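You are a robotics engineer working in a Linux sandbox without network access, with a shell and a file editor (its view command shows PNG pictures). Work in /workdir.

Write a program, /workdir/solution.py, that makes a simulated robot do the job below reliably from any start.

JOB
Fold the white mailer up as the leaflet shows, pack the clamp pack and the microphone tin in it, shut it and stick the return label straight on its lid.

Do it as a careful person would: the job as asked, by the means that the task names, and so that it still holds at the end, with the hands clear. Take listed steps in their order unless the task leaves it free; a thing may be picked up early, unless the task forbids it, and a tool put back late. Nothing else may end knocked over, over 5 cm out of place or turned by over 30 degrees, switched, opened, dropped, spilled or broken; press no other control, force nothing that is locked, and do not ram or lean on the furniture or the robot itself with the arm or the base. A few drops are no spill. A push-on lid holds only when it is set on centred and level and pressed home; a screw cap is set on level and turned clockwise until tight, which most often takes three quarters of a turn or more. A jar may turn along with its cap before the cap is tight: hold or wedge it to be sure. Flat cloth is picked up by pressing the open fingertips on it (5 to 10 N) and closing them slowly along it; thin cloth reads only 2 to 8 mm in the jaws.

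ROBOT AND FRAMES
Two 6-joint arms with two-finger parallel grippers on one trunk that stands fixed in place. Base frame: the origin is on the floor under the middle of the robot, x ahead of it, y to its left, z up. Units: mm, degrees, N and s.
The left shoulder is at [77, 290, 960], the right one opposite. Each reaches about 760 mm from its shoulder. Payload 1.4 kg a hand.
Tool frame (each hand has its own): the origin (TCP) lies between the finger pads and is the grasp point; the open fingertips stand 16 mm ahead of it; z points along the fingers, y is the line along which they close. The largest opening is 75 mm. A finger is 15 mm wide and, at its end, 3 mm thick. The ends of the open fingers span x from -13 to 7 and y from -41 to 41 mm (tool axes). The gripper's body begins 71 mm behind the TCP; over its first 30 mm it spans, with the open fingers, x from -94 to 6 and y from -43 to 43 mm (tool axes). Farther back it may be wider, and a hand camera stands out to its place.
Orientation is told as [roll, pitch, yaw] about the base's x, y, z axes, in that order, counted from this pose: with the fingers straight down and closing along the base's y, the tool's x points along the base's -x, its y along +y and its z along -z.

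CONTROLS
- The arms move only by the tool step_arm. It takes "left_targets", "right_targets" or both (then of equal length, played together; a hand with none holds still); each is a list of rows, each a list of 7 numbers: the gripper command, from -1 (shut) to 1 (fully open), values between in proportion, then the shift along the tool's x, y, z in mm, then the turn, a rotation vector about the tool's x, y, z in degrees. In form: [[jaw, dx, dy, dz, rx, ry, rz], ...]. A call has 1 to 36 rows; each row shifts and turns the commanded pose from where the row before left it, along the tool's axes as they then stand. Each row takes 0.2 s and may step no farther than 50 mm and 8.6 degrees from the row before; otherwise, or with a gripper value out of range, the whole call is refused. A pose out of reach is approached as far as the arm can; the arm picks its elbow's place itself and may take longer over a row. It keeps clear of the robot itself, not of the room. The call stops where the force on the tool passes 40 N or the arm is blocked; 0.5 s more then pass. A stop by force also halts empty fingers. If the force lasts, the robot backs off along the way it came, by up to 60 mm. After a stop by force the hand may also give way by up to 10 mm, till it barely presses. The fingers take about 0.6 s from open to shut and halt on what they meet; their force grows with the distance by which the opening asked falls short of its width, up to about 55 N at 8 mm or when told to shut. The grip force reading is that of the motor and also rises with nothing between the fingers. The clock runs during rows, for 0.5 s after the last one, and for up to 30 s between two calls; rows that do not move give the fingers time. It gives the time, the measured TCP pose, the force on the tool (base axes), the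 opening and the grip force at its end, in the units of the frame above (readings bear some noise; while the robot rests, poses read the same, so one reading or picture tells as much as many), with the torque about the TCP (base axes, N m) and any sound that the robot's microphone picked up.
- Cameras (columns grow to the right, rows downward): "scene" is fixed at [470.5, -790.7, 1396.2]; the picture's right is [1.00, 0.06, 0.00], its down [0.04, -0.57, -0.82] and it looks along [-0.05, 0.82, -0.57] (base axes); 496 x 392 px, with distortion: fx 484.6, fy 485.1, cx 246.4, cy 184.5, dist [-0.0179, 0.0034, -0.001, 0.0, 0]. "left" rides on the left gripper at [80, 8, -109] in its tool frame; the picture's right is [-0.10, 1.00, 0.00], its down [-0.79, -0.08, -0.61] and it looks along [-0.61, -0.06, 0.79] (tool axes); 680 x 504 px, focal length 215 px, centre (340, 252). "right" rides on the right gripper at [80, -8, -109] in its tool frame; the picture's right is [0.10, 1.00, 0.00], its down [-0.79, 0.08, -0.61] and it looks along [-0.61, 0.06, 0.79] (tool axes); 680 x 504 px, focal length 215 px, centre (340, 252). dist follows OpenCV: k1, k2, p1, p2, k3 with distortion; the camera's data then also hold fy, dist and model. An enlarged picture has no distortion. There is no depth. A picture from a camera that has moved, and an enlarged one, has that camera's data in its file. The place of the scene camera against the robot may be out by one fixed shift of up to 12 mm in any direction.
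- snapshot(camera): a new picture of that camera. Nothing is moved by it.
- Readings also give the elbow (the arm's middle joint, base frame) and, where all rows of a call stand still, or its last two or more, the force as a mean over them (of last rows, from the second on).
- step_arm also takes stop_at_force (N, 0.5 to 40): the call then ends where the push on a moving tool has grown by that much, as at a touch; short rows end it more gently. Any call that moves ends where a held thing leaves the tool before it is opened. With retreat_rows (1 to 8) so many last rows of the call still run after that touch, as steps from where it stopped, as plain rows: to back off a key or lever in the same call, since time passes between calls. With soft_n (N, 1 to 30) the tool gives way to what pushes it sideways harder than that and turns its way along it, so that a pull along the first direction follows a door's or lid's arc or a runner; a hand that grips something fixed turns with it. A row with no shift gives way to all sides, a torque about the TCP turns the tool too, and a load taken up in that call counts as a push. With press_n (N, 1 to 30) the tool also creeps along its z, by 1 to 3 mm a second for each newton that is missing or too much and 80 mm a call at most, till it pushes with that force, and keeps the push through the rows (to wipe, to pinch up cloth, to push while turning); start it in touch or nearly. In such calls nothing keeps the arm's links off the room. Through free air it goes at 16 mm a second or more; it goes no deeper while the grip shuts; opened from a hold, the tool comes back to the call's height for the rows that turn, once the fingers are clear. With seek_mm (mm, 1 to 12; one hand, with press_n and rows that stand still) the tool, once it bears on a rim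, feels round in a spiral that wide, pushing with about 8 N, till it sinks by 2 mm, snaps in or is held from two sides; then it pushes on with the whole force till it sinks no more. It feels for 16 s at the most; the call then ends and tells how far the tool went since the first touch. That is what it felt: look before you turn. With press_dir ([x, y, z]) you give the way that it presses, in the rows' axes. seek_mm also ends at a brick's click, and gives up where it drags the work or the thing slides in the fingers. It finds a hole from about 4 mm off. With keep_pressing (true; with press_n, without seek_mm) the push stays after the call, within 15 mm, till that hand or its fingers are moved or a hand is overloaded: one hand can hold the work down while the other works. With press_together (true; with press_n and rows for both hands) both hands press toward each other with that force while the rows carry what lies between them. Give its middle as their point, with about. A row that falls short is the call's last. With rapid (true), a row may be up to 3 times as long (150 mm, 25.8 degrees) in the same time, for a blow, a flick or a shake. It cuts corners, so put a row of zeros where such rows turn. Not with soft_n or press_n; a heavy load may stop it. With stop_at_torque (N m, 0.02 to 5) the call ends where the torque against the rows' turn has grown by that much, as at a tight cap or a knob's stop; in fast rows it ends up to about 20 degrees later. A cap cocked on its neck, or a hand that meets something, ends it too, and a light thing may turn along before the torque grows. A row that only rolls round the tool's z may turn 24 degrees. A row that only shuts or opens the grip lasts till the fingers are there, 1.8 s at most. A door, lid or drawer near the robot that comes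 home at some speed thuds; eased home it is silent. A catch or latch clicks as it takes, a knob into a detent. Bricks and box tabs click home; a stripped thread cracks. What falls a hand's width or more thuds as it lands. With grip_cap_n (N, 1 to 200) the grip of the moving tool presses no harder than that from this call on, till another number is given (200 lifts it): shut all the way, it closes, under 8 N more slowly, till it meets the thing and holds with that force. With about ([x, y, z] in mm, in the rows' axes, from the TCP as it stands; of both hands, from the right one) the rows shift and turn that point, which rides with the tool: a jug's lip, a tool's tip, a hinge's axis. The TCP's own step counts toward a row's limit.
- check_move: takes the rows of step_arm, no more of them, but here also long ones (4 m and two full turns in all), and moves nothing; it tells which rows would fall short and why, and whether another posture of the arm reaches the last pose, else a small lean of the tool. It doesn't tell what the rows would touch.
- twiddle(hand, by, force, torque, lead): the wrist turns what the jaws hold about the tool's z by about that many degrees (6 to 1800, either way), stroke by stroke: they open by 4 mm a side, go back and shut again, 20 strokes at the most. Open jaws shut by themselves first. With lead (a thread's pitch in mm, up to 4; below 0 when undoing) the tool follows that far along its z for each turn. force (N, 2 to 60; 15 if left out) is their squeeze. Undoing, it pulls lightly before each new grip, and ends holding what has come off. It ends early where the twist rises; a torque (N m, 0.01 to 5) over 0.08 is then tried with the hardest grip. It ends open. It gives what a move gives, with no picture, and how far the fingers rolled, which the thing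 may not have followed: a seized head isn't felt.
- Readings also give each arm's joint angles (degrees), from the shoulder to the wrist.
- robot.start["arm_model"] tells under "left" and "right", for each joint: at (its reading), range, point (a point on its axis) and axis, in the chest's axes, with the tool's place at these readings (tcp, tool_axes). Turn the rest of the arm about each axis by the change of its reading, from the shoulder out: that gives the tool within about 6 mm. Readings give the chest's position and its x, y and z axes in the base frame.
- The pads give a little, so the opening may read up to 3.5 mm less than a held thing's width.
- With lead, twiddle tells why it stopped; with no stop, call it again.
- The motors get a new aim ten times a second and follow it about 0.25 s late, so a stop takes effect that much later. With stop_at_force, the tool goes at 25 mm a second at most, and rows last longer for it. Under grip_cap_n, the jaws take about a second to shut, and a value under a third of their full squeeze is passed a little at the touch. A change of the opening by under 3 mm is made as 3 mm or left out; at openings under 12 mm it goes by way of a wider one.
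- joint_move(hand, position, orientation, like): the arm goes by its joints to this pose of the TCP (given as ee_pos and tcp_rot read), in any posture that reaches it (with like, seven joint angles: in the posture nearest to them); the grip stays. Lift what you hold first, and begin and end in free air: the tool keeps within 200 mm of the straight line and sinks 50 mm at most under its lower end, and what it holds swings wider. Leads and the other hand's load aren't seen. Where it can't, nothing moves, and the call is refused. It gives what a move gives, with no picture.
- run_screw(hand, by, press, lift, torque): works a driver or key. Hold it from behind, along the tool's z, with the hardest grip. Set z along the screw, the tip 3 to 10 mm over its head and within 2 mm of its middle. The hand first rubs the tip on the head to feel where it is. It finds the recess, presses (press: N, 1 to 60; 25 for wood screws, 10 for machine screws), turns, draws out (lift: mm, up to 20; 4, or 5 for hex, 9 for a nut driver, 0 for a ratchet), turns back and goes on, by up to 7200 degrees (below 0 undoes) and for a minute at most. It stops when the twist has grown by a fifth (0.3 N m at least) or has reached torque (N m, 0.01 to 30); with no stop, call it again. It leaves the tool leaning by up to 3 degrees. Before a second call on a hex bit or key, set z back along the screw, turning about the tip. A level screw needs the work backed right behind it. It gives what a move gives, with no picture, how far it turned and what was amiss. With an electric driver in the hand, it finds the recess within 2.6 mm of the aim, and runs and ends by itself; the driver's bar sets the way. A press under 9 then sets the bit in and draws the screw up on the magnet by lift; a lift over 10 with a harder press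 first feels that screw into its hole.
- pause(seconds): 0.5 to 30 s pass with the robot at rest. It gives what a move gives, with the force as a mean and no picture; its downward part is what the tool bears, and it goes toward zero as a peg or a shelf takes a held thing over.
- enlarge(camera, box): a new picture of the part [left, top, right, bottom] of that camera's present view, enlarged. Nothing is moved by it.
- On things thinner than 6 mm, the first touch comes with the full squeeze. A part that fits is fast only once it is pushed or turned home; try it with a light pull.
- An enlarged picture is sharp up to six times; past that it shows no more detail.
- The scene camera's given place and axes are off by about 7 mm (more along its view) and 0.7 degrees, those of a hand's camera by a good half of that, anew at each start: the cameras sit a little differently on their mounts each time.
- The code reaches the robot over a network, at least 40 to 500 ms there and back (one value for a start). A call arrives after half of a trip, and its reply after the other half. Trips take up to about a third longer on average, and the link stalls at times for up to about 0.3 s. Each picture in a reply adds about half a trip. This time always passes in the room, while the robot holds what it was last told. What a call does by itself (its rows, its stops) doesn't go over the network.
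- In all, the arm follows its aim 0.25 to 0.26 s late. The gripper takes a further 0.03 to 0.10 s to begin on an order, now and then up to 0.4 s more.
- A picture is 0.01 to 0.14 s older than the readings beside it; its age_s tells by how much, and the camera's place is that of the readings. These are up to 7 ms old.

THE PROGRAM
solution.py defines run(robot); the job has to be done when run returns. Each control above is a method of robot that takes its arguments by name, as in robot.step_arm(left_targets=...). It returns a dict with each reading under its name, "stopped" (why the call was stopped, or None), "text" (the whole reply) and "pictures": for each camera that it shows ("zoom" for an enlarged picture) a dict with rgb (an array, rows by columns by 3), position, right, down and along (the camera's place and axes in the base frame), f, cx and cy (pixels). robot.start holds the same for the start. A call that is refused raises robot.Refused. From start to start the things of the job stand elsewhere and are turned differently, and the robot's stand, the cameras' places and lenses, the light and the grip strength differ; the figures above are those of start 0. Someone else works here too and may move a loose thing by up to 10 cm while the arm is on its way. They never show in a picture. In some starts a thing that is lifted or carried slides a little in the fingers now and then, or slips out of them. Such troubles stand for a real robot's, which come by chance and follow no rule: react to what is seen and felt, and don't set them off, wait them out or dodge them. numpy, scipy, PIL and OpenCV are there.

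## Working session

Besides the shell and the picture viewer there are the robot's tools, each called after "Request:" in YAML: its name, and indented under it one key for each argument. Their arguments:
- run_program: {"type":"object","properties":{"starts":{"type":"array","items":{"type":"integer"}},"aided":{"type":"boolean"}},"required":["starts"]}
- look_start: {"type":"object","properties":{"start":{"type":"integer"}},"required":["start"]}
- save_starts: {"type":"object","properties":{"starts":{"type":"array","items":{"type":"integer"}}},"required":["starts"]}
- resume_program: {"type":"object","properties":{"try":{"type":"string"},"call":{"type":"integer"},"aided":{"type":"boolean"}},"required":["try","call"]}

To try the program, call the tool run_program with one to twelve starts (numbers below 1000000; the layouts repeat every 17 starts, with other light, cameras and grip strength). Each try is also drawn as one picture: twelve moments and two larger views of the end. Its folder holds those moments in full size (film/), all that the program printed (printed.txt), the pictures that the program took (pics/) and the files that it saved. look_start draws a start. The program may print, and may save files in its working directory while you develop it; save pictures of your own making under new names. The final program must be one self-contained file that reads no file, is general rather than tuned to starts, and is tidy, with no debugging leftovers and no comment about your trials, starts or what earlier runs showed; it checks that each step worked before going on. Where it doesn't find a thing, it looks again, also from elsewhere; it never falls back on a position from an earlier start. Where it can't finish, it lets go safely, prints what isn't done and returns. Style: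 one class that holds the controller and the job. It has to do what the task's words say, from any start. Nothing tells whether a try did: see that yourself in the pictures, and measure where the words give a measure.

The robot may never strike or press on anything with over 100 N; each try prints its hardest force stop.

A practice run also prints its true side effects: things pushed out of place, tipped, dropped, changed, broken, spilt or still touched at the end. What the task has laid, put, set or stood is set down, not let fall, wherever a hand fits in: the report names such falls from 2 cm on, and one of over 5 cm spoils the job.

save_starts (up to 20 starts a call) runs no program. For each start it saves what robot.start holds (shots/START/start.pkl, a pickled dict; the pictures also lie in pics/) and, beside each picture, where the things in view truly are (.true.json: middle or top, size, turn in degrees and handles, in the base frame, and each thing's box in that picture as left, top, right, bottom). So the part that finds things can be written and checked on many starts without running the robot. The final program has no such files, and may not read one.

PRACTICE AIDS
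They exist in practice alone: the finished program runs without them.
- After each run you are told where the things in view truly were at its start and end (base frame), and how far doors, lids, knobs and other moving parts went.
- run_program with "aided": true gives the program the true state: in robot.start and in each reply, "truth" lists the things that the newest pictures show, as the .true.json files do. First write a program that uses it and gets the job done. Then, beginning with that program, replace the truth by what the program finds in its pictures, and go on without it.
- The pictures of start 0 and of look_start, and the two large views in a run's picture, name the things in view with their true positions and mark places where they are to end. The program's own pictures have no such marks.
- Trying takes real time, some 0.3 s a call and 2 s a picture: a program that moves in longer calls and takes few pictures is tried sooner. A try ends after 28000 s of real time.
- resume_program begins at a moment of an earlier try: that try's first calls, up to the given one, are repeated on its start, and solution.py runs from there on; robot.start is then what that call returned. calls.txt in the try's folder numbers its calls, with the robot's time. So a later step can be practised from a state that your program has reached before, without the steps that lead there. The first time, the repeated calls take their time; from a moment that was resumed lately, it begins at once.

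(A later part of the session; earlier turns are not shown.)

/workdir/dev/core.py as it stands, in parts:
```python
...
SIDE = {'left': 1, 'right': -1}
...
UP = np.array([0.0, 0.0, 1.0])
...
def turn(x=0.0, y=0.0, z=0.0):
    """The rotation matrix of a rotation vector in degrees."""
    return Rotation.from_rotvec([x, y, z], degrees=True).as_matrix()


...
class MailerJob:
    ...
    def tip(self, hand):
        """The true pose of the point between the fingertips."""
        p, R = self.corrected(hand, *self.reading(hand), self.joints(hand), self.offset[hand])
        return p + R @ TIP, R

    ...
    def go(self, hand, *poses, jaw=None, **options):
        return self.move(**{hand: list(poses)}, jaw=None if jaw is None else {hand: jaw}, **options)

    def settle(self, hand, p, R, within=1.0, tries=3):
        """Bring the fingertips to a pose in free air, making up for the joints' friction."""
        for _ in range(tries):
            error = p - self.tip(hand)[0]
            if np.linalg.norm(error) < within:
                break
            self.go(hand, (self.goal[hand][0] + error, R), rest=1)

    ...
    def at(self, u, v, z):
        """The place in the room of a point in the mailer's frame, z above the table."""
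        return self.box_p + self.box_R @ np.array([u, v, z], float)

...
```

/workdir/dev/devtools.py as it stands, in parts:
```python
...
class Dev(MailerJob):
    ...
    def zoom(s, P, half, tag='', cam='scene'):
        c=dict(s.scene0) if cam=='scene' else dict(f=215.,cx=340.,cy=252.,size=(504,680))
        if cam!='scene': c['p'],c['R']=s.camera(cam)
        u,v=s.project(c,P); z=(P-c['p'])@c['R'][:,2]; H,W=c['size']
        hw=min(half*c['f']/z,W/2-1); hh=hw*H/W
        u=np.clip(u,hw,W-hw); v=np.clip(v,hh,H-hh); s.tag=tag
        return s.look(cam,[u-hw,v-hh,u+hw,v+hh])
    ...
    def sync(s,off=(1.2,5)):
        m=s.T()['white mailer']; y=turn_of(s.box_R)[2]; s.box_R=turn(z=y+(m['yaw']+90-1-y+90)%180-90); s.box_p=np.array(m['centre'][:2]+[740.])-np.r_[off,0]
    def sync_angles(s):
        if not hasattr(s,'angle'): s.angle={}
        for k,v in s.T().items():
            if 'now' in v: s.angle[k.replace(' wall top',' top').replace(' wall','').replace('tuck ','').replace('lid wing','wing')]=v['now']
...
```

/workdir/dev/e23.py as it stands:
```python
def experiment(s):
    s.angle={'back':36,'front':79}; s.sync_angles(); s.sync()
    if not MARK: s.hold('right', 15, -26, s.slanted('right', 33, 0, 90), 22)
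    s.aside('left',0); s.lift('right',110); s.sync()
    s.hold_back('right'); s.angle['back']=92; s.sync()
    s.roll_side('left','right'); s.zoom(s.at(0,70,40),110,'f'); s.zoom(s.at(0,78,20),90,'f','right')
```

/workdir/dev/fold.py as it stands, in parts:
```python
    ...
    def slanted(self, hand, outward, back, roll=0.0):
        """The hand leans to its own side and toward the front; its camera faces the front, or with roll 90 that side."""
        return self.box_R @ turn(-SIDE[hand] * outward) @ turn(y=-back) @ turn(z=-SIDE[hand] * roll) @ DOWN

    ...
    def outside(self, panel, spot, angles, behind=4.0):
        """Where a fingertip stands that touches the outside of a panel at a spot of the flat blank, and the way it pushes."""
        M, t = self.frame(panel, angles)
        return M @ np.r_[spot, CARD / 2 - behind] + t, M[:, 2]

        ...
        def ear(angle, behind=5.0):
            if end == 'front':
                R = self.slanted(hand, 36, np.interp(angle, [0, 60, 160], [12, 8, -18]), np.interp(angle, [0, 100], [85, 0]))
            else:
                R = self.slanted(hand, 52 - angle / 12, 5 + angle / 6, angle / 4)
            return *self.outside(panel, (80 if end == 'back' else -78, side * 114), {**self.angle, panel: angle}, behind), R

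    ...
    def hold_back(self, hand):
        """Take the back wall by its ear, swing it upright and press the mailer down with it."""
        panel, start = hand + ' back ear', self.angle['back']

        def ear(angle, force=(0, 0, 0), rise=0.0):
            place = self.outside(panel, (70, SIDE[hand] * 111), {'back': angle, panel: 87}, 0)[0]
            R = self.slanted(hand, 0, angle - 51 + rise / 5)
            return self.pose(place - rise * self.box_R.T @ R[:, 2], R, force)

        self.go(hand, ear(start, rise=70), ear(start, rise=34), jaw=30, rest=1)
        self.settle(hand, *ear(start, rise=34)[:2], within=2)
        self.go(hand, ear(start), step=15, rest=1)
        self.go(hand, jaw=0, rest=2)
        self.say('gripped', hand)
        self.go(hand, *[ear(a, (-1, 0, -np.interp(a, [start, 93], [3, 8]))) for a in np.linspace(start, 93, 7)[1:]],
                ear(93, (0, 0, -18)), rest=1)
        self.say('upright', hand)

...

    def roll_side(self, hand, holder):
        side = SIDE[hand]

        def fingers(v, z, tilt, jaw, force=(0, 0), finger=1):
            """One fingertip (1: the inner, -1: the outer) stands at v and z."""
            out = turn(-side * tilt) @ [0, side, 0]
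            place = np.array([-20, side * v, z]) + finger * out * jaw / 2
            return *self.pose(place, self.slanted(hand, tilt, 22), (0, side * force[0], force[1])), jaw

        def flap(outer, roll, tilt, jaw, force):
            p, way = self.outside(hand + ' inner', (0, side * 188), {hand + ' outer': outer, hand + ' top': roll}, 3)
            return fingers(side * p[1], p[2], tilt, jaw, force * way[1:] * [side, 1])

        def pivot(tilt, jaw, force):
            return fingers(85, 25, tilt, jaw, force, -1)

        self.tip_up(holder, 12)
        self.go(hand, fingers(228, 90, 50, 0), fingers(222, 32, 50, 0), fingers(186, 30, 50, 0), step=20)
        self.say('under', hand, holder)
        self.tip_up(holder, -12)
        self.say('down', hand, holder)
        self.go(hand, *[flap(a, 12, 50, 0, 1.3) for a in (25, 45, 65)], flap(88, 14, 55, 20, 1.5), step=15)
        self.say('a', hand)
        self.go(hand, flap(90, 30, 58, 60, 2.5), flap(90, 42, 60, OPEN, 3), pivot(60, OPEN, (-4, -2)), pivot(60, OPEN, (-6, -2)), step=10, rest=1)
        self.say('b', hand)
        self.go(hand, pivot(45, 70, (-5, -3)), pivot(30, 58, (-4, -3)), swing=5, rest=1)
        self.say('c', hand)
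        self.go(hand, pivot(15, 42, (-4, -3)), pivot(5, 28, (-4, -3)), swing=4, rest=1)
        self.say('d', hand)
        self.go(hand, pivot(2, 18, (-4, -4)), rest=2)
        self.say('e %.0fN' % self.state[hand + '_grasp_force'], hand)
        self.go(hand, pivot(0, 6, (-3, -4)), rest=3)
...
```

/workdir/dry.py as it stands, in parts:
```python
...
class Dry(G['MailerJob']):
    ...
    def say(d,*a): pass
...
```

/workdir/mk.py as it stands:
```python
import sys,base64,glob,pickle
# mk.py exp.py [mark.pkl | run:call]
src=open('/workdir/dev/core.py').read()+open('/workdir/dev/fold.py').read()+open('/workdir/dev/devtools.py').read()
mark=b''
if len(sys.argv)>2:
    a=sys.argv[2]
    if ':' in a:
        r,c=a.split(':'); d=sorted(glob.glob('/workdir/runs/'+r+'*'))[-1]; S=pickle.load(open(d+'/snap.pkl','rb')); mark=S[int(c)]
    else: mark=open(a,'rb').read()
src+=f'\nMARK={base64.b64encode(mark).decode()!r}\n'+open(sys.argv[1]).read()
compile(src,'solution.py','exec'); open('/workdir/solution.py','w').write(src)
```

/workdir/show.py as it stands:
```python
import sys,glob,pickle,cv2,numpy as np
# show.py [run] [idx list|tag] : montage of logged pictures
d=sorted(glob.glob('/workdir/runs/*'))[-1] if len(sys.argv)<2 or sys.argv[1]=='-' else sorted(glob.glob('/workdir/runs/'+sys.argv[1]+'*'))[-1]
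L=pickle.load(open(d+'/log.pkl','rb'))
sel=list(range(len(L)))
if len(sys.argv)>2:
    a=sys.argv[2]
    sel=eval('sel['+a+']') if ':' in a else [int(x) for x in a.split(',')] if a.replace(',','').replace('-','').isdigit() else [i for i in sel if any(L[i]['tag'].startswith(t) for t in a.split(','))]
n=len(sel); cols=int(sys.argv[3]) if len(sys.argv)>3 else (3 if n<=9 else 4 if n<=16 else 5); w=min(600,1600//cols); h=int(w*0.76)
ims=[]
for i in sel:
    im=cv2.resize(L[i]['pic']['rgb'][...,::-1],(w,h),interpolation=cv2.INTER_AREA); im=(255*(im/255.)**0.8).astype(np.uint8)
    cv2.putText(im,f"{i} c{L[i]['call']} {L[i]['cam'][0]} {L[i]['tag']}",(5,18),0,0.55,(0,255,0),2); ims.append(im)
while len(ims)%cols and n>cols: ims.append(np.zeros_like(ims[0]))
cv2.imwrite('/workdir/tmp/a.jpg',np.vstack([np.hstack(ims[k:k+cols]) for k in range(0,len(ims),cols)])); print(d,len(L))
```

Request:
resume_program:
  try: "035_start0"
  call: 154
  aided: true

```text
start 0: the program ran to its end; ended at 344 s after 9 calls; force stops 0; side effects: ml box right back ear is still touched; ml box right dust is still touched; picture: runs/036_start0/film.png
truly, at the start (base frame, mm): white mailer middle [432.0, -7.0, 741.0], turned -121.0 degrees; clamp pack middle [454.0, 276.0, 752.0], turned -25.0 degrees; white mailer inside top [435.0, -9.0, 743.0], turned -121.0 degrees; microphone tin middle [500.0, 360.0, 752.0], turned -29.0 degrees; return label middle [460.0, -315.0, 815.0], turned -101.0 degrees; white mailer left front ear middle [417.0, 122.0, 741.0], turned to -0.0 degrees (shut 90.0, open 0.0); white mailer front wall middle [364.0, 35.0, 741.0], turned to 0.0 degrees (shut 90.0, open 0.0); white mailer right front ear middle [312.0, -54.0, 741.0],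 turned to -0.0 degrees (shut 90.0, open 0.0); white mailer right wall top middle [358.0, -130.0, 741.0], turned to -0.0 degrees (shut 90.0, open 0.0); white mailer right inner wall middle [342.0, -156.0, 741.0], turned to -0.0 degrees (shut 90.0, open 0.0); white mailer left outer wall middle [490.0, 89.0, 741.0], turned to -0.0 degrees (shut 90.0, open 0.0); white mailer right outer wall middle [374.0, -103.0, 741.0], turned to -0.0 degrees (shut 90.0, open 0.0); white mailer left wall top middle [506.0, 117.0, 741.0], turned to -0.0 degrees (shut 90.0, open 0.0); white mailer left inner wall middle [522.0, 143.0, 741.0], turned to -0.0 degrees (shut 90.0, open 0.0); white mailer right back ear middle [446.0, -135.0, 741.0], turned to 0.0 degrees (shut 90.0, open 0.0); loan tray middle [477.0, 318.0, 744.0], turned -29.0 degrees
truly, at the end (base frame, mm): white mailer middle [381.0, 25.0, 745.0], turned -102.0 degrees; clamp pack middle [454.0, 276.0, 752.0], turned -25.0 degrees; microphone tin middle [500.0, 360.0, 752.0], turned -29.0 degrees; return label middle [460.0, -315.0, 815.0], turned -101.0 degrees; white mailer right back ear middle [391.0, -61.0, 768.0], turned to 87.4 degrees (shut 90.0, open 0.0); white mailer right outer wall middle [357.0, -84.0, 741.0], turned to 2.5 degrees (shut 90.0, open 0.0); white mailer right front ear middle [304.0, -64.0, 767.0], turned to 0.7 degrees (shut 90.0, open 0.0); white mailer right wall top middle [351.0, -115.0, 742.0], turned to 1.2 degrees (shut 90.0, open 0.0); white mailer right lid wing middle [405.0, -79.0, 848.0], turned to 4.4 degrees (shut 90.0, open 0.0); white mailer back wall middle [430.0, 13.0, 774.0], turned to 92.2 degrees (shut 90.0, open 0.0); white mailer right inner wall middle [344.0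, -145.0, 749.0], turned to 14.8 degrees (shut 90.0, open 0.0); white mailer front wall middle [325.0, 36.0, 773.0], turned to 79.3 degrees (shut 90.0, open 0.0); white mailer lid middle [426.0, 11.0, 852.0], turned to 0.5 degrees (shut 90.0, open 0.0); white mailer left inner wall middle [417.0, 195.0, 760.0], turned to 14.3 degrees (shut 90.0, open 0.0); white mailer left lid wing middle [445.0, 101.0, 856.0], turned to 0.0 degrees (shut 90.0, open 0.0); white mailer left wall top middle [411.0, 166.0, 752.0], turned to 1.0 degrees (shut 90.0, open 0.0)
truly, parts that move: white mailer left front ear turns from 90 (shut) to 0 (open) degrees: -0 at the start, -0 to 75.3 on the way, 75.1 at the end; white mailer front wall turns from 90 (shut) to 0 (open) degrees: 0 at the start, 0 to 92.8 on the way, 79.3 at the end; white mailer right front ear turns from 90 (shut) to 0 (open) degrees: -0 at the start, -0 to 0.7 on the way, 0.7 at the end; white mailer right wall top turns from 90 (shut) to 0 (open) degrees: -0 at the start, -0 to 1.3 on the way, 1.2 at the end; white mailer right inner wall turns from 90 (shut) to 0 (open) degrees: -0 at the start, -0 to 14.8 on the way, 14.8 at the end; white mailer left outer wall turns from 90 (shut) to 0 (open) degrees: -0 at the start, -0 to 0.8 on the way, -0 at the end; white mailer right outer wall turns from 90 (shut) to 0 (open) degrees: -0 at the start, -0 to 2.5 on the way, 2.5 at the end; white mailer left wall top turns from 90 (shut) to 0 (open) degrees: -0 at the start, -0 to 1 on the way, 1 at the end
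161 gripped R(49.0,-81.7,40.8) d(-1,0,-3) r(-0,1,0) F(1,-0,1) w2 F=79 B=36 LFe=75 RFe=1 LBe=81 RBe=90 Lt=1 Rt=1 Li=14 Ri=15 Rw=4 |box 2,7,2 y0 t1
162 upright R(15.2,-82.3,18.6) d(4,1,-0) r(0,-1,-1) F(-2,-2,17) w2 F=79 B=91 LFe=75 RFe=1 RBe=88 Lt=1 Rt=1 Li=14 Ri=15 Rw=4 |box 4,7,2 y-1 t0
   ! 163 right hand out of reach, approached as far as the arm can: row 1 (row 1: the arm would meet the robot's body; short by 7.0 mm and 1.0 degrees)
163 ABORT L(-20.3,196.9,132.5) d(-0,1,-3) r(0,1,0) F(-4,-1,0) w0 R(14.4,-85.3,18.1) d(0,0,0) r(0,0,0) F(-3,2,17) w2 F=79 B=92 LFe=75 RFe=1 RBe=87 Ro=2 Lt=1 Rt=1 Li=14 Ri=15 Rw=4 |box 0,5,5 y1 t3
ERR out of reach ['experiment:730', 'roll_side:621', 'tip_up:603', 'go:200', 'move:667']
```

```bash
cd /workdir; python3 - <<'E'
s=open('/workdir/dev/fold.py').read()
a=s.index("        self.go(hand, *[ear(a, (-1, 0,"); b=s.index("    def roll_side")
s=s[:a]+'''        self.go(hand, *[ear(a, (0, 0, -np.interp(a, [start, 93], [2, 3]))) for a in np.linspace(start, 93, 7)[1:]], rest=1)
        self.say('upright', hand)
        self.box_p = np.r_[415, self.box_p[1:]]
        self.go(hand, ear(93, (1, 0, -3)), step=10, rest=1)
        self.say('moved', hand)

    def tip_up(self, hand, angle, press):
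        """Roll the mailer, which this hand holds by a side, about that side's lower edge."""
        p, R, _ = self.goal[hand]
        pivot, M = self.at(0, SIDE[hand] * 83, 0), self.box_R @ turn(-SIDE[hand] * angle) @ self.box_R.T
        pose = pivot + M @ (p - pivot), M @ R
        self.go(hand, (*pose, -4 * UP), (*pose, -press * UP), rest=1)

'''+s[b:]
s=s.replace("self.tip_up(holder, 12)","self.tip_up(holder, 12, 4)").replace("self.tip_up(holder, -12)","self.tip_up(holder, -13, 12)")
open('/workdir/dev/fold.py','w').write(s)
E
python3 dry.py dev/e23.py 377 19 -11; python3 mk.py dev/e23.py 035:154
```

```text
1 __init__:14 ljoint=13
2 __init__:14 rjoint=11
8 hold_back:592 rbody:Rw=1
12 roll_side tip_up:606 rbody:lid=3
14 roll_side tip_up:606 rbody:Rw=3
17 roll_side:633 lbody:lid=4
18 roll_side:635 lbody:lid=5
19 roll_side:637 lbody:lid=5
20 roll_side:639 lbody:lid=5
calls 20
```

Request:
resume_program:
  try: "035_start0"
  call: 154
  aided: true

```text
start 0: the program ran to its end; ended at 362 s after 19 calls; force stops 0; side effects: ml box left front ear is still touched; ml box right back ear is still touched; picture: runs/037_start0/film.png
truly, at the start (base frame, mm): white mailer middle [432.0, -7.0, 741.0], turned -121.0 degrees; clamp pack middle [454.0, 276.0, 752.0], turned -25.0 degrees; white mailer inside top [435.0, -9.0, 743.0], turned -121.0 degrees; microphone tin middle [500.0, 360.0, 752.0], turned -29.0 degrees; return label middle [460.0, -315.0, 815.0], turned -101.0 degrees; white mailer left front ear middle [417.0, 122.0, 741.0], turned to -0.0 degrees (shut 90.0, open 0.0); white mailer front wall middle [364.0, 35.0, 741.0], turned to 0.0 degrees (shut 90.0, open 0.0); white mailer right front ear middle [312.0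, -54.0, 741.0], turned to -0.0 degrees (shut 90.0, open 0.0); white mailer right wall top middle [358.0, -130.0, 741.0], turned to -0.0 degrees (shut 90.0, open 0.0); white mailer right inner wall middle [342.0, -156.0, 741.0], turned to -0.0 degrees (shut 90.0, open 0.0); white mailer left outer wall middle [490.0, 89.0, 741.0], turned to -0.0 degrees (shut 90.0, open 0.0); white mailer right outer wall middle [374.0, -103.0, 741.0], turned to -0.0 degrees (shut 90.0, open 0.0); white mailer left wall top middle [506.0, 117.0, 741.0], turned to -0.0 degrees (shut 90.0, open 0.0); white mailer left inner wall middle [522.0, 143.0, 741.0], turned to -0.0 degrees (shut 90.0, open 0.0); white mailer right back ear middle [446.0, -135.0, 741.0], turned to 0.0 degrees (shut 90.0, open 0.0); loan tray middle [477.0, 318.0, 744.0], turned -29.0 degrees
truly, at the end (base frame, mm): white mailer middle [414.0, 14.0, 741.0], turned -93.0 degrees; clamp pack middle [454.0, 276.0, 752.0], turned -25.0 degrees; white mailer inside top [418.0, 14.0, 743.0], turned -93.0 degrees; microphone tin middle [500.0, 360.0, 752.0], turned -29.0 degrees; return label middle [460.0, -315.0, 815.0], turned -101.0 degrees; white mailer left front ear middle [382.0, 95.0, 773.0], turned to 92.8 degrees (shut 90.0, open 0.0); white mailer right back ear middle [438.0, -64.0, 768.0], turned to 98.1 degrees (shut 90.0, open 0.0); white mailer right outer wall middle [408.0, -98.0, 742.0], turned to 0.5 degrees (shut 90.0, open 0.0); white mailer left outer wall middle [420.0, 126.0, 742.0], turned to 0.0 degrees (shut 90.0, open 0.0); white mailer left back ear middle [447.0, 96.0, 768.0], turned to 81.1 degrees (shut 90.0, open 0.0); white mailer right front ear middle [351.0, -85.0, 768.0],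 turned to 0.7 degrees (shut 90.0, open 0.0); white mailer right wall top middle [406.0, -130.0, 742.0], turned to 1.2 degrees (shut 90.0, open 0.0); white mailer left wall top middle [422.0, 158.0, 742.0], turned to 0.9 degrees (shut 90.0, open 0.0); white mailer front wall middle [356.0, 17.0, 769.0], turned to 76.4 degrees (shut 90.0, open 0.0); white mailer back wall middle [464.0, 11.0, 770.0], turned to 92.3 degrees (shut 90.0, open 0.0); white mailer right lid wing middle [454.0, -81.0, 849.0], turned to 4.4 degrees (shut 90.0, open 0.0)
truly, parts that move: white mailer left front ear turns from 90 (shut) to 0 (open) degrees: -0 at the start, -0 to 112.6 on the way, 92.8 at the end; white mailer front wall turns from 90 (shut) to 0 (open) degrees: 0 at the start, 0 to 92.8 on the way, 76.4 at the end; white mailer right front ear turns from 90 (shut) to 0 (open) degrees: -0 at the start, -0 to 0.8 on the way, 0.7 at the end; white mailer right wall top turns from 90 (shut) to 0 (open) degrees: -0 at the start, -0 to 6.4 on the way, 1.2 at the end; white mailer right inner wall turns from 90 (shut) to 0 (open) degrees: -0 at the start, -0 to 14.8 on the way, 14.8 at the end; white mailer left outer wall turns from 90 (shut) to 0 (open) degrees: -0 at the start, -0 to 0.8 on the way, 0 at the end; white mailer right outer wall turns from 90 (shut) to 0 (open) degrees: -0 at the start, -0 to 2.9 on the way, 0.5 at the end; white mailer left wall top turns from 90 (shut) to 0 (open) degrees: -0 at the start, -0 to 1 on the way, 0.9 at the end
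160 gripped R(48.1,-81.7,41.1) d(0,0,-4) r(-0,0,0) F(-3,-2,0) w2 F=79 B=36 LFe=75 RFe=1 LBe=81 RBe=90 Lt=1 Rt=1 Li=14 Ri=15 Rw=5 |box 1,5,2 y0 t1
161 upright R(20.0,-79.6,22.4) d(-1,-2,-4) r(-0,-0,-0) F(-1,-0,7) w2 F=79 B=91 LFe=75 RFe=1 RBe=89 Lt=1 Rt=1 Li=14 Ri=15 Rw=5 |box 4,7,2 y0 t0
162 moved R(19.3,-81.5,21.8) d(0,-0,-3) r(-0,0,-0) F(-4,-1,5) w2 F=79 B=92 RFe=1 RBe=94 Lt=1 Rt=1 Li=14 Ri=15 Rw=5 |box -4,1,1 y6 t0
164 under L(-18.5,185.0,29.3) d(-2,1,1) r(0,-0,0) F(2,1,-1) w0 R(24.8,-83.4,27.4) d(-8,0,-9) r(1,2,-0) F(0,2,6) w2 F=79 B=93 LFe=75 RFe=1 RBe=87 Ro=3 Lt=1 Rt=6 Li=14 Ri=15 Rw=4 |box 20,8,23 y-7 t10
165 down L(-18.6,184.9,29.2) d(-1,1,1) r(0,-0,0) F(1,1,-1) w0 R(18.4,-80.2,19.4) d(-1,1,-1) r(-1,-0,-0) F(-1,-2,11) w2 F=79 B=92 LFe=75 RFe=1 RBe=89 Ro=1 Lt=1 Rt=1 Li=14 Ri=15 Rw=4 |box 15,8,1 y-6 t0
166 a L(-20.6,81.3,103.3) d(1,3,-6) r(0,1,1) F(0,1,2) w20 F=79 B=92 LFe=75 RFe=1 LBe=81 RBe=88 Ro=1 Rt=1 Ri=15 Rw=4 |box 15,8,1 y-6 t0
167 b L(-27.7,57.7,57.6) d(8,9,-0) r(0,-0,2) F(-0,2,2) w75 F=76 B=92 LFe=108 RFe=1 LBe=81 RBe=93 Rt=1 Ri=15 Rw=4 |box 10,4,1 y-2 t0
168 c L(-32.5,50.8,32.7) d(13,9,7) r(2,-2,1) F(0,0,-2) w58 F=74 B=92 LFe=99 RFe=1 LBe=81 RBe=95 Lt=1 Rt=1 Ri=15 Rw=4 |box 7,2,2 y0 t0
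169 d L(-26.1,54.1,27.1) d(6,17,-1) r(4,-1,1) F(-3,3,1) w28 F=74 B=92 LFe=111 RFe=1 LBe=81 RBe=96 Lt=1 Rt=1 Ri=15 Rw=4 |box 6,2,1 y1 t0
170 e 0N L(-24.9,57.7,25.1) d(5,18,0) r(4,-1,1) F(-3,2,1) w18 F=74 B=92 LFe=113 RFe=1 LBe=81 RBe=96 Lt=1 Rt=1 Ri=15 Rw=4 |box 6,2,1 y1 t0
171 f 0N L(-25.9,68.8,22.5) d(6,13,2) r(3,-1,1) F(-4,2,1) w5 F=76 B=92 LFe=93 RFe=1 LBe=81 RBe=98 Lt=1 Rt=1 Ri=15 Rw=4 |box 4,-2,1 y3 t0
```

```bash
cd /workdir; python3 - <<'E'
s=open('/workdir/dev/fold.py').read()
a=s.index("        self.tip_up(holder, 12, 4)"); b=s.index("        self.go(hand, *[flap(a, 12")
s=s[:a]+'''        self.go(hand, fingers(214, 80, 45, 0), fingers(214, 16, 45, 0), rest=1)
        self.settle(hand, *fingers(212, 12, 45, 0)[:2], within=2)
        self.go(hand, fingers(208, 3, 45, 0, (0, -2)), fingers(200, 3, 45, 0, (-2, -2)), fingers(190, 5, 45, 0, (-2, 0)), step=8)
        self.say('under', hand, holder)
'''+s[b:]
s=s.replace("for a in (25, 45, 65)]","for a in (10, 25, 45, 65)]").replace("flap(a, 12, 50","flap(a, 25, 50").replace("flap(88, 14, 55","flap(88, 28, 55").replace("flap(90, 30, 58","flap(90, 35, 58")
open('/workdir/dev/fold.py','w').write(s)
E
cat > dev/e23.py <<'E'
def experiment(s):
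    s.angle={'back':92,'front':79}; s.sync_angles(); s.sync()
    s.tip_up('right',0,12); s.sync()
    s.roll_side('left','right'); s.zoom(s.at(0,70,40),110,'f'); s.zoom(s.at(0,78,20),90,'f','right')
E
python3 mk.py dev/e23.py 037:162
```

```text
(no output)
```

Request:
resume_program:
  try: "037_start0"
  call: 162
  aided: true

```text
start 0: the program ran to its end; ended at 364 s after 12 calls; force stops 0; side effects: ml box right back ear is still touched; picture: runs/038_start0/film.png
truly, at the start (base frame, mm): white mailer middle [432.0, -7.0, 741.0], turned -121.0 degrees; clamp pack middle [454.0, 276.0, 752.0], turned -25.0 degrees; white mailer inside top [435.0, -9.0, 743.0], turned -121.0 degrees; microphone tin middle [500.0, 360.0, 752.0], turned -29.0 degrees; return label middle [460.0, -315.0, 815.0], turned -101.0 degrees; white mailer left front ear middle [417.0, 122.0, 741.0], turned to -0.0 degrees (shut 90.0, open 0.0); white mailer front wall middle [364.0, 35.0, 741.0], turned to 0.0 degrees (shut 90.0, open 0.0); white mailer right front ear middle [312.0, -54.0, 741.0], turned to -0.0 degrees (shut 90.0, open 0.0); white mailer right wall top middle [358.0, -130.0, 741.0], turned to -0.0 degrees (shut 90.0, open 0.0); white mailer right inner wall middle [342.0, -156.0, 741.0], turned to -0.0 degrees (shut 90.0, open 0.0); white mailer left outer wall middle [490.0, 89.0, 741.0], turned to -0.0 degrees (shut 90.0, open 0.0); white mailer right outer wall middle [374.0, -103.0, 741.0], turned to -0.0 degrees (shut 90.0, open 0.0); white mailer left wall top middle [506.0, 117.0, 741.0], turned to -0.0 degrees (shut 90.0, open 0.0); white mailer left inner wall middle [522.0, 143.0, 741.0], turned to -0.0 degrees (shut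 90.0, open 0.0); white mailer right back ear middle [446.0, -135.0, 741.0], turned to 0.0 degrees (shut 90.0, open 0.0); loan tray middle [477.0, 318.0, 744.0], turned -29.0 degrees
truly, at the end (base frame, mm): white mailer middle [412.0, 19.0, 742.0], turned -96.0 degrees; clamp pack middle [454.0, 276.0, 752.0], turned -25.0 degrees; white mailer inside top [416.0, 19.0, 743.0], turned -96.0 degrees; microphone tin middle [500.0, 360.0, 752.0], turned -29.0 degrees; return label middle [460.0, -315.0, 815.0], turned -101.0 degrees; white mailer right back ear middle [432.0, -61.0, 768.0], turned to 94.5 degrees (shut 90.0, open 0.0); white mailer left front ear middle [382.0, 115.0, 772.0], turned to 58.5 degrees (shut 90.0, open 0.0); white mailer right outer wall middle [400.0, -92.0, 742.0], turned to 0.1 degrees (shut 90.0, open 0.0); white mailer left back ear middle [449.0, 103.0, 768.0], turned to 71.9 degrees (shut 90.0, open 0.0); white mailer left outer wall middle [423.0, 131.0, 742.0], turned to 0.0 degrees (shut 90.0, open 0.0); white mailer right front ear middle [344.0, -77.0, 768.0], turned to 0.7 degrees (shut 90.0, open 0.0); white mailer front wall middle [354.0, 25.0, 769.0], turned to 76.4 degrees (shut 90.0, open 0.0); white mailer right wall top middle [397.0, -124.0, 742.0], turned to 1.1 degrees (shut 90.0, open 0.0); white mailer right lid wing middle [449.0, -77.0, 849.0], turned to 4.6 degrees (shut 90.0, open 0.0); white mailer back wall middle [462.0, 14.0, 770.0], turned to 92.3 degrees (shut 90.0, open 0.0); white mailer left wall top middle [426.0, 163.0, 742.0], turned to 5.4 degrees (shut 90.0, open 0.0)
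truly, parts that move: white mailer left front ear turns from 90 (shut) to 0 (open) degrees: -0 at the start, -0 to 78.9 on the way, 58.5 at the end; white mailer front wall turns from 90 (shut) to 0 (open) degrees: 0 at the start, 0 to 92.8 on the way, 76.4 at the end; white mailer right front ear turns from 90 (shut) to 0 (open) degrees: -0 at the start, -0 to 0.7 on the way, 0.7 at the end; white mailer right wall top turns from 90 (shut) to 0 (open) degrees: -0 at the start, -0 to 1.3 on the way, 1.1 at the end; white mailer right inner wall turns from 90 (shut) to 0 (open) degrees: -0 at the start, -0 to 14.8 on the way, 14.8 at the end; white mailer left outer wall turns from 90 (shut) to 0 (open) degrees: -0 at the start, -0 to 0.8 on the way, 0 at the end; white mailer right outer wall turns from 90 (shut) to 0 (open) degrees: -0 at the start, -0 to 0.5 on the way, 0.1 at the end; white mailer left wall top turns from 90 (shut) to 0 (open) degrees: -0 at the start, -0 to 5.4 on the way, 5.4 at the end
166 under L(-20.5,190.5,3.3) d(0,-1,2) r(1,-0,-0) F(1,6,-1) w0 R(14.2,-79.5,19.2) d(3,-0,-1) r(-0,-0,-0) F(-2,-2,13) w2 F=79 B=92 RFe=1 RBe=95 Lt=1 Rt=1 Li=15 Ri=15 Rw=5 |box 1,5,2 y1 t0
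167 a L(-21.1,71.7,96.0) d(1,1,-2) r(0,0,1) F(0,0,1) w20 F=79 B=92 LFe=75 RFe=1 LBe=81 RBe=95 Rt=1 Ri=15 Rw=5 |box 1,5,2 y1 t0
168 b L(-11.0,58.4,75.7) d(-9,8,-18) r(1,4,2) F(0,2,5) w75 F=93 B=92 LFe=79 RFe=1 LBe=81 RBe=96 Rt=1 Rw=5 |box -1,4,1 y2 t0
169 c L(-7.2,55.1,50.6) d(-13,5,-11) r(3,2,-1) F(-1,6,3) w57 F=86 B=92 LFe=67 RFe=1 LBe=72 RBe=96 Lt=5 Rt=1 Rw=5 |box -2,3,2 y2 t0
170 d L(-24.2,49.8,28.3) d(4,21,-2) r(4,-0,2) F(-3,1,1) w28 F=76 B=92 LFe=58 RFe=1 LBe=72 RBe=94 Lt=5 Rt=1 Ri=15 Rw=5 |box 2,3,2 y0 t0
171 e 0N L(-27.7,55.7,22.6) d(8,20,3) r(4,-1,2) F(-3,1,2) w18 F=76 B=92 LFe=58 RFe=1 LBe=72 RBe=94 Lt=5 Rt=1 Ri=15 Rw=5 |box 2,3,2 y0 t0
172 f 0N L(-26.8,66.2,20.8) d(7,16,4) r(3,-1,1) F(-1,1,0) w6 F=76 B=92 LFe=58 RFe=1 LBe=72 RBe=94 Lt=5 Rt=1 Ri=15 Rw=5 |box 2,3,2 y0 t0
```

```bash
cd /workdir; python3 - <<'E'
s=open('/workdir/dev/fold.py').read()
a=s.index("        def flap(outer, roll"); b=s.index("        def pivot(")
s=s[:a]+'''        def flap(outer, roll, tilt, jaw, force, inward=0.0):
            p, way = self.outside(hand + ' inner', (0, side * 186), {hand + ' outer': outer, hand + ' top': roll}, 3)
            return fingers(side * p[1], p[2], tilt, jaw, force * way[1:] * [side, 1] - [inward, 0])

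'''+s[b:]
a=s.index("        self.go(hand, *[flap(a, 25"); b=s.index("        self.say('a', hand)")
s=s[:a]+'''        self.go(hand, flap(0, 20, 48, 0, 1, 3), flap(8, 28, 50, 0, 1.3, 3), flap(25, 30, 50, 0, 1.3, 2), step=10)
        self.say('lift', hand)
        self.go(hand, flap(45, 30, 50, 0, 1.3, 1), flap(65, 30, 50, 0, 1.3), flap(88, 30, 55, 20, 1.5), step=15)
'''+s[b:]
open('/workdir/dev/fold.py','w').write(s)
E
python3 mk.py dev/e23.py 037:162
```

```text
(no output)
```

Request:
resume_program:
  try: "037_start0"
  call: 162
  aided: true

```text
start 0: the program ran to its end; ended at 365 s after 13 calls; force stops 0; side effects: ml box right back ear is still touched; picture: runs/039_start0/film.png
truly, at the start (base frame, mm): white mailer middle [432.0, -7.0, 741.0], turned -121.0 degrees; clamp pack middle [454.0, 276.0, 752.0], turned -25.0 degrees; white mailer inside top [435.0, -9.0, 743.0], turned -121.0 degrees; microphone tin middle [500.0, 360.0, 752.0], turned -29.0 degrees; return label middle [460.0, -315.0, 815.0], turned -101.0 degrees; white mailer left front ear middle [417.0, 122.0, 741.0], turned to -0.0 degrees (shut 90.0, open 0.0); white mailer front wall middle [364.0, 35.0, 741.0], turned to 0.0 degrees (shut 90.0, open 0.0); white mailer right front ear middle [312.0, -54.0, 741.0], turned to -0.0 degrees (shut 90.0, open 0.0); white mailer right wall top middle [358.0, -130.0, 741.0], turned to -0.0 degrees (shut 90.0, open 0.0); white mailer right inner wall middle [342.0, -156.0, 741.0], turned to -0.0 degrees (shut 90.0, open 0.0); white mailer left outer wall middle [490.0, 89.0, 741.0], turned to -0.0 degrees (shut 90.0, open 0.0); white mailer right outer wall middle [374.0, -103.0, 741.0], turned to -0.0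 degrees (shut 90.0, open 0.0); white mailer left wall top middle [506.0, 117.0, 741.0], turned to -0.0 degrees (shut 90.0, open 0.0); white mailer left inner wall middle [522.0, 143.0, 741.0], turned to -0.0 degrees (shut 90.0, open 0.0); white mailer right back ear middle [446.0, -135.0, 741.0], turned to 0.0 degrees (shut 90.0, open 0.0); loan tray middle [477.0, 318.0, 744.0], turned -29.0 degrees
truly, at the end (base frame, mm): white mailer middle [412.0, 19.0, 742.0], turned -96.0 degrees; clamp pack middle [454.0, 276.0, 752.0], turned -25.0 degrees; white mailer inside top [416.0, 18.0, 743.0], turned -96.0 degrees; microphone tin middle [500.0, 360.0, 752.0], turned -29.0 degrees; return label middle [460.0, -315.0, 815.0], turned -101.0 degrees; white mailer right back ear middle [432.0, -62.0, 768.0], turned to 94.6 degrees (shut 90.0, open 0.0); white mailer left front ear middle [382.0, 114.0, 772.0], turned to 59.1 degrees (shut 90.0, open 0.0); white mailer right outer wall middle [401.0, -93.0, 742.0], turned to 0.1 degrees (shut 90.0, open 0.0); white mailer left back ear middle [450.0, 103.0, 768.0], turned to 71.2 degrees (shut 90.0, open 0.0); white mailer left outer wall middle [423.0, 130.0, 742.0], turned to 0.0 degrees (shut 90.0, open 0.0); white mailer right front ear middle [344.0, -77.0, 768.0], turned to 0.7 degrees (shut 90.0, open 0.0); white mailer front wall middle [354.0, 25.0, 769.0], turned to 76.3 degrees (shut 90.0, open 0.0); white mailer right wall top middle [398.0, -124.0, 742.0], turned to 1.1 degrees (shut 90.0, open 0.0); white mailer right lid wing middle [449.0, -78.0, 849.0], turned to 4.6 degrees (shut 90.0, open 0.0); white mailer back wall middle [462.0, 14.0, 770.0], turned to 92.2 degrees (shut 90.0, open 0.0); white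 mailer left wall top middle [426.0, 162.0, 742.0], turned to 8.0 degrees (shut 90.0, open 0.0)
truly, parts that move: white mailer left front ear turns from 90 (shut) to 0 (open) degrees: -0 at the start, -0 to 80.2 on the way, 59.1 at the end; white mailer front wall turns from 90 (shut) to 0 (open) degrees: 0 at the start, 0 to 92.7 on the way, 76.3 at the end; white mailer right front ear turns from 90 (shut) to 0 (open) degrees: -0 at the start, -0 to 0.7 on the way, 0.7 at the end; white mailer right wall top turns from 90 (shut) to 0 (open) degrees: -0 at the start, -0 to 1.1 on the way, 1.1 at the end; white mailer right inner wall turns from 90 (shut) to 0 (open) degrees: -0 at the start, -0 to 14.8 on the way, 14.8 at the end; white mailer left outer wall turns from 90 (shut) to 0 (open) degrees: -0 at the start, -0 to 12.1 on the way, 0 at the end; white mailer right outer wall turns from 90 (shut) to 0 (open) degrees: -0 at the start, -0 to 0.1 on the way, 0.1 at the end; white mailer left wall top turns from 90 (shut) to 0 (open) degrees: -0 at the start, -0 to 20.2 on the way, 8 at the end
166 under L(-20.0,191.4,3.4) d(-0,-1,2) r(0,-0,-0) F(1,6,-1) w0 R(14.6,-79.0,19.7) d(3,-0,-1) r(-0,-0,-0) F(-1,-0,13) w2 F=79 B=92 RFe=1 RBe=94 Rt=1 Li=15 Ri=15 Rw=5 |box 1,5,1 y1 t0
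167 lift L(-22.3,158.9,60.2) d(2,5,1) r(1,-0,1) F(3,3,-4) w0 F=79 B=92 LFe=75 RFe=1 RBe=95 Lo=12 Lt=20 Rt=1 Li=39 Rw=5 |box -0,4,2 y1 t0
168 a L(-20.8,70.6,94.7) d(1,2,-3) r(0,0,0) F(0,1,2) w20 F=79 B=92 LFe=75 RFe=1 LBe=81 RBe=95 Rt=1 Ri=15 Rw=5 |box -0,4,2 y1 t0
169 b L(-11.7,56.7,75.3) d(-8,10,-18) r(2,5,2) F(2,2,4) w75 F=93 B=92 LFe=80 RFe=1 LBe=81 RBe=96 Rt=1 Rw=5 |box -1,3,1 y2 t0
170 c L(-6.9,55.3,50.5) d(-13,5,-11) r(3,2,-1) F(-1,6,3) w57 F=87 B=92 LFe=68 RFe=1 LBe=71 RBe=96 Rt=1 Rw=5 |box -2,3,2 y2 t0
171 d L(-24.5,50.5,27.7) d(4,21,-2) r(4,-0,1) F(-3,1,1) w28 F=76 B=92 LFe=59 RFe=1 LBe=71 RBe=95 Rt=1 Ri=15 Rw=5 |box 2,3,2 y0 t0
172 e 0N L(-25.4,55.3,23.8) d(5,21,1) r(4,-1,2) F(-2,2,0) w18 F=76 B=92 LFe=59 RFe=1 LBe=71 RBe=95 Lt=8 Rt=1 Rw=5 |box 2,3,2 y0 t0
173 f 0N L(-25.8,65.5,22.2) d(6,17,3) r(3,-1,1) F(-1,-0,0) w7 F=76 B=92 LFe=59 RFe=1 LBe=71 RBe=95 Lt=8 Rt=1 Rw=5 |box 2,3,2 y0 t0
```

```bash
cd /workdir
python3 - <<'E'
s=open('/workdir/dev/fold.py').read()
a=s.index("        self.go(hand, fingers(214, 80"); b=s.index("        self.say('a', hand)")
s=s[:a]+'''        self.tip_up(holder, 13, 7); self.sync()
        self.go(hand, fingers(235, 90, 50, 0), fingers(222, 30, 50, 0), fingers(182, 24, 50, 0), step=20)
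        self.say('under', hand, holder)
        self.tip_up(holder, -13, 12); self.sync()
        self.say('down', hand, holder)
        self.go(hand, fingers(162, 34, 50, 0, (-0.5, 1)), fingers(132, 62, 50, 0, (-1, 1)), fingers(104, 90, 52, 0, (-1, 1)),
                flap(88, 20, 55, 10, 1.5), step=15)
'''+s[b:]
open('/workdir/dev/fold.py','w').write(s)
E
sed -i "s/    s.tip_up('right',0,12); s.sync()//" dev/e23.py; python3 mk.py dev/e23.py 037:162
```

```text
(no output)
```

Request:
resume_program:
  try: "037_start0"
  call: 162
  aided: true

```text
start 0: the program ran to its end; ended at 363 s after 11 calls; force stops 0; side effects: ml box right back ear is still touched; ml box left side is still touched; ml box left inner is still touched; ml box left dust is still touched; picture: runs/040_start0/film.png
truly, at the start (base frame, mm): white mailer middle [432.0, -7.0, 741.0], turned -121.0 degrees; clamp pack middle [454.0, 276.0, 752.0], turned -25.0 degrees; white mailer inside top [435.0, -9.0, 743.0], turned -121.0 degrees; microphone tin middle [500.0, 360.0, 752.0], turned -29.0 degrees; return label middle [460.0, -315.0, 815.0], turned -101.0 degrees; white mailer left front ear middle [417.0, 122.0, 741.0], turned to -0.0 degrees (shut 90.0, open 0.0); white mailer front wall middle [364.0, 35.0, 741.0], turned to 0.0 degrees (shut 90.0, open 0.0); white mailer right front ear middle [312.0, -54.0, 741.0], turned to -0.0 degrees (shut 90.0, open 0.0); white mailer right wall top middle [358.0, -130.0, 741.0], turned to -0.0 degrees (shut 90.0, open 0.0); white mailer right inner wall middle [342.0, -156.0, 741.0], turned to -0.0 degrees (shut 90.0, open 0.0); white mailer left outer wall middle [490.0, 89.0, 741.0], turned to -0.0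 degrees (shut 90.0, open 0.0); white mailer right outer wall middle [374.0, -103.0, 741.0], turned to -0.0 degrees (shut 90.0, open 0.0); white mailer left wall top middle [506.0, 117.0, 741.0], turned to -0.0 degrees (shut 90.0, open 0.0); white mailer left inner wall middle [522.0, 143.0, 741.0], turned to -0.0 degrees (shut 90.0, open 0.0); white mailer right back ear middle [446.0, -135.0, 741.0], turned to 0.0 degrees (shut 90.0, open 0.0); loan tray middle [477.0, 318.0, 744.0], turned -29.0 degrees
truly, at the end (base frame, mm): white mailer middle [425.0, 11.0, 742.0], turned -103.0 degrees; clamp pack middle [454.0, 276.0, 752.0], turned -25.0 degrees; white mailer inside top [429.0, 10.0, 744.0], turned -103.0 degrees; microphone tin middle [500.0, 360.0, 752.0], turned -29.0 degrees; return label middle [460.0, -315.0, 815.0], turned -101.0 degrees; white mailer left inner wall middle [442.0, 85.0, 776.0], turned to 121.5 degrees (shut 90.0, open 0.0); white mailer left wall top middle [443.0, 89.0, 802.0], turned to 54.2 degrees (shut 90.0, open 0.0); white mailer right back ear middle [436.0, -73.0, 769.0], turned to 90.0 degrees (shut 90.0, open 0.0); white mailer left outer wall middle [444.0, 92.0, 771.0], turned to 90.4 degrees (shut 90.0, open 0.0); white mailer left front ear middle [408.0, 97.0, 774.0], turned to 89.9 degrees (shut 90.0, open 0.0); white mailer left back ear middle [472.0, 82.0, 770.0], turned to 89.8 degrees (shut 90.0, open 0.0); white mailer right outer wall middle [401.0, -98.0, 742.0], turned to 1.0 degrees (shut 90.0, open 0.0); white mailer right front ear middle [346.0, -76.0, 768.0], turned to 0.7 degrees (shut 90.0, open 0.0); white mailer right wall top middle [393.0, -129.0, 742.0], turned to 1.2 degrees (shut 90.0,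 open 0.0); white mailer back wall middle [476.0, -1.0, 771.0], turned to 89.1 degrees (shut 90.0, open 0.0); white mailer front wall middle [369.0, 24.0, 770.0], turned to 75.9 degrees (shut 90.0, open 0.0)
truly, parts that move: white mailer left front ear turns from 90 (shut) to 0 (open) degrees: -0 at the start, -0 to 91.4 on the way, 89.9 at the end; white mailer front wall turns from 90 (shut) to 0 (open) degrees: 0 at the start, 0 to 78.9 on the way, 75.9 at the end; white mailer right front ear turns from 90 (shut) to 0 (open) degrees: -0 at the start, -0 to 0.8 on the way, 0.7 at the end; white mailer right wall top turns from 90 (shut) to 0 (open) degrees: -0 at the start, -0 to 7.4 on the way, 1.2 at the end; white mailer right inner wall turns from 90 (shut) to 0 (open) degrees: -0 at the start, -0 to 14.8 on the way, 14.8 at the end; white mailer left outer wall turns from 90 (shut) to 0 (open) degrees: -0 at the start, -0 to 90.4 on the way, 90.4 at the end; white mailer right outer wall turns from 90 (shut) to 0 (open) degrees: -0 at the start, -0 to 2.9 on the way, 1 at the end; white mailer left wall top turns from 90 (shut) to 0 (open) degrees: -0 at the start, -0 to 57.9 on the way, 54.2 at the end
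164 under L(-21.1,181.5,18.0) d(1,1,6) r(0,-0,0) F(3,2,-2) w0 R(16.0,-86.2,27.2) d(-8,-1,-8) r(1,3,-0) F(0,4,9) w2 B=93 RFe=1 RBe=86 Ro=3 Lt=1 Rt=7 Li=14 Ri=15 Rw=4 |box -0,5,24 y1 t11
165 down L(-1.7,184.3,18.4) d(1,1,6) r(0,-0,0) F(2,2,-1) w0 R(14.7,-80.7,20.7) d(-1,-0,-2) r(-1,-0,-0) F(-0,-1,10) w2 F=79 B=90 RFe=1 RBe=90 Lo=5 Ro=1 Lt=2 Rt=1 Li=18 Ri=15 Rw=4 |box 0,5,3 y1 t1
166 a L(-21.6,77.4,94.3) d(2,-1,4) r(-0,-1,-0) F(3,2,-3) w10 LFe=87 RFe=1 LBe=89 RBe=94 Lo=82 Ro=1 Lt=6 Rt=1 Li=23 Rw=4 |box -4,2,3 y5 t1
167 b L(-26.9,56.9,61.6) d(7,9,-4) r(1,-1,2) F(-3,2,3) w75 LFe=90 RFe=1 LBe=90 RBe=96 Lo=90 Ro=1 Lt=14 Rt=1 Li=37 Rw=4 |box -8,-2,2 y7 t1
168 c L(-16.1,50.5,50.0) d(-4,9,-10) r(4,1,1) F(-1,5,4) w58 B=90 LFe=91 RFe=1 LBe=90 RBe=95 Lo=90 Ro=1 Lt=43 Rt=1 Li=47 Lw=-1 |box -6,-4,2 y6 t0
169 d L(-11.6,66.3,34.5) d(-8,5,-8) r(5,1,-5) F(-1,7,4) w28 B=90 LFe=89 RFe=1 LBe=89 RBe=92 Lo=89 Ro=1 Lt=58 Rt=1 Li=99 Rw=4 |box 1,-3,3 y2 t1
170 e 12N L(-5.7,63.2,36.3) d(-14,13,-11) r(7,2,-6) F(-1,8,5) w20 B=89 LFe=89 RFe=1 LBe=89 RBe=91 Lo=89 Ro=2 Lt=56 Rt=1 Li=106 Rw=4 |box 3,-4,4 y-1 t2
171 f 28N L(-4.4,67.1,32.5) d(-16,15,-7) r(3,3,-1) F(-0,1,1) w11 F=76 B=89 LFe=90 RFe=1 LBe=90 RBe=90 Lo=90 Ro=1 Lt=56 Rt=1 Li=120 |box 4,-5,2 y-1 t1
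```

```bash
cd /workdir; python3 show.py - : 2
```

```text
/workdir/runs/040_start0 2
```

View /workdir/tmp/a.jpg

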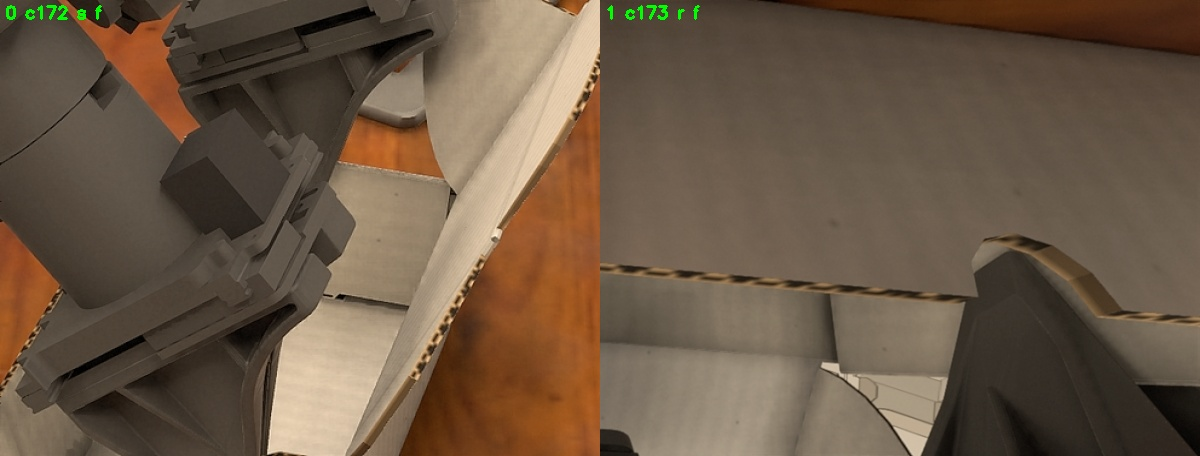

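```bash
cd /workdir; cat > dev/e24.py <<'E'
def experiment(s):
    h='left'; s.sync(); p,R=s.tip(h)[0],s.slanted(h,0,22)
    s.go(h,(p,R),jaw=0,rest=3); s.say('shut %.0fN'%s.state['left_grasp_force'],h)
    for f in (8,16,24):
        s.go(h,(p,R,-f*UP),rest=2); s.say('push %d'%f,h)
    s.zoom(s.at(0,70,30),80,'f')
    s.go(h,(p,R),rest=1); s.go(h,jaw=30,rest=3); s.say('open',h)
E
python3 mk.py dev/e24.py 040:171
```

```text
(no output)
```

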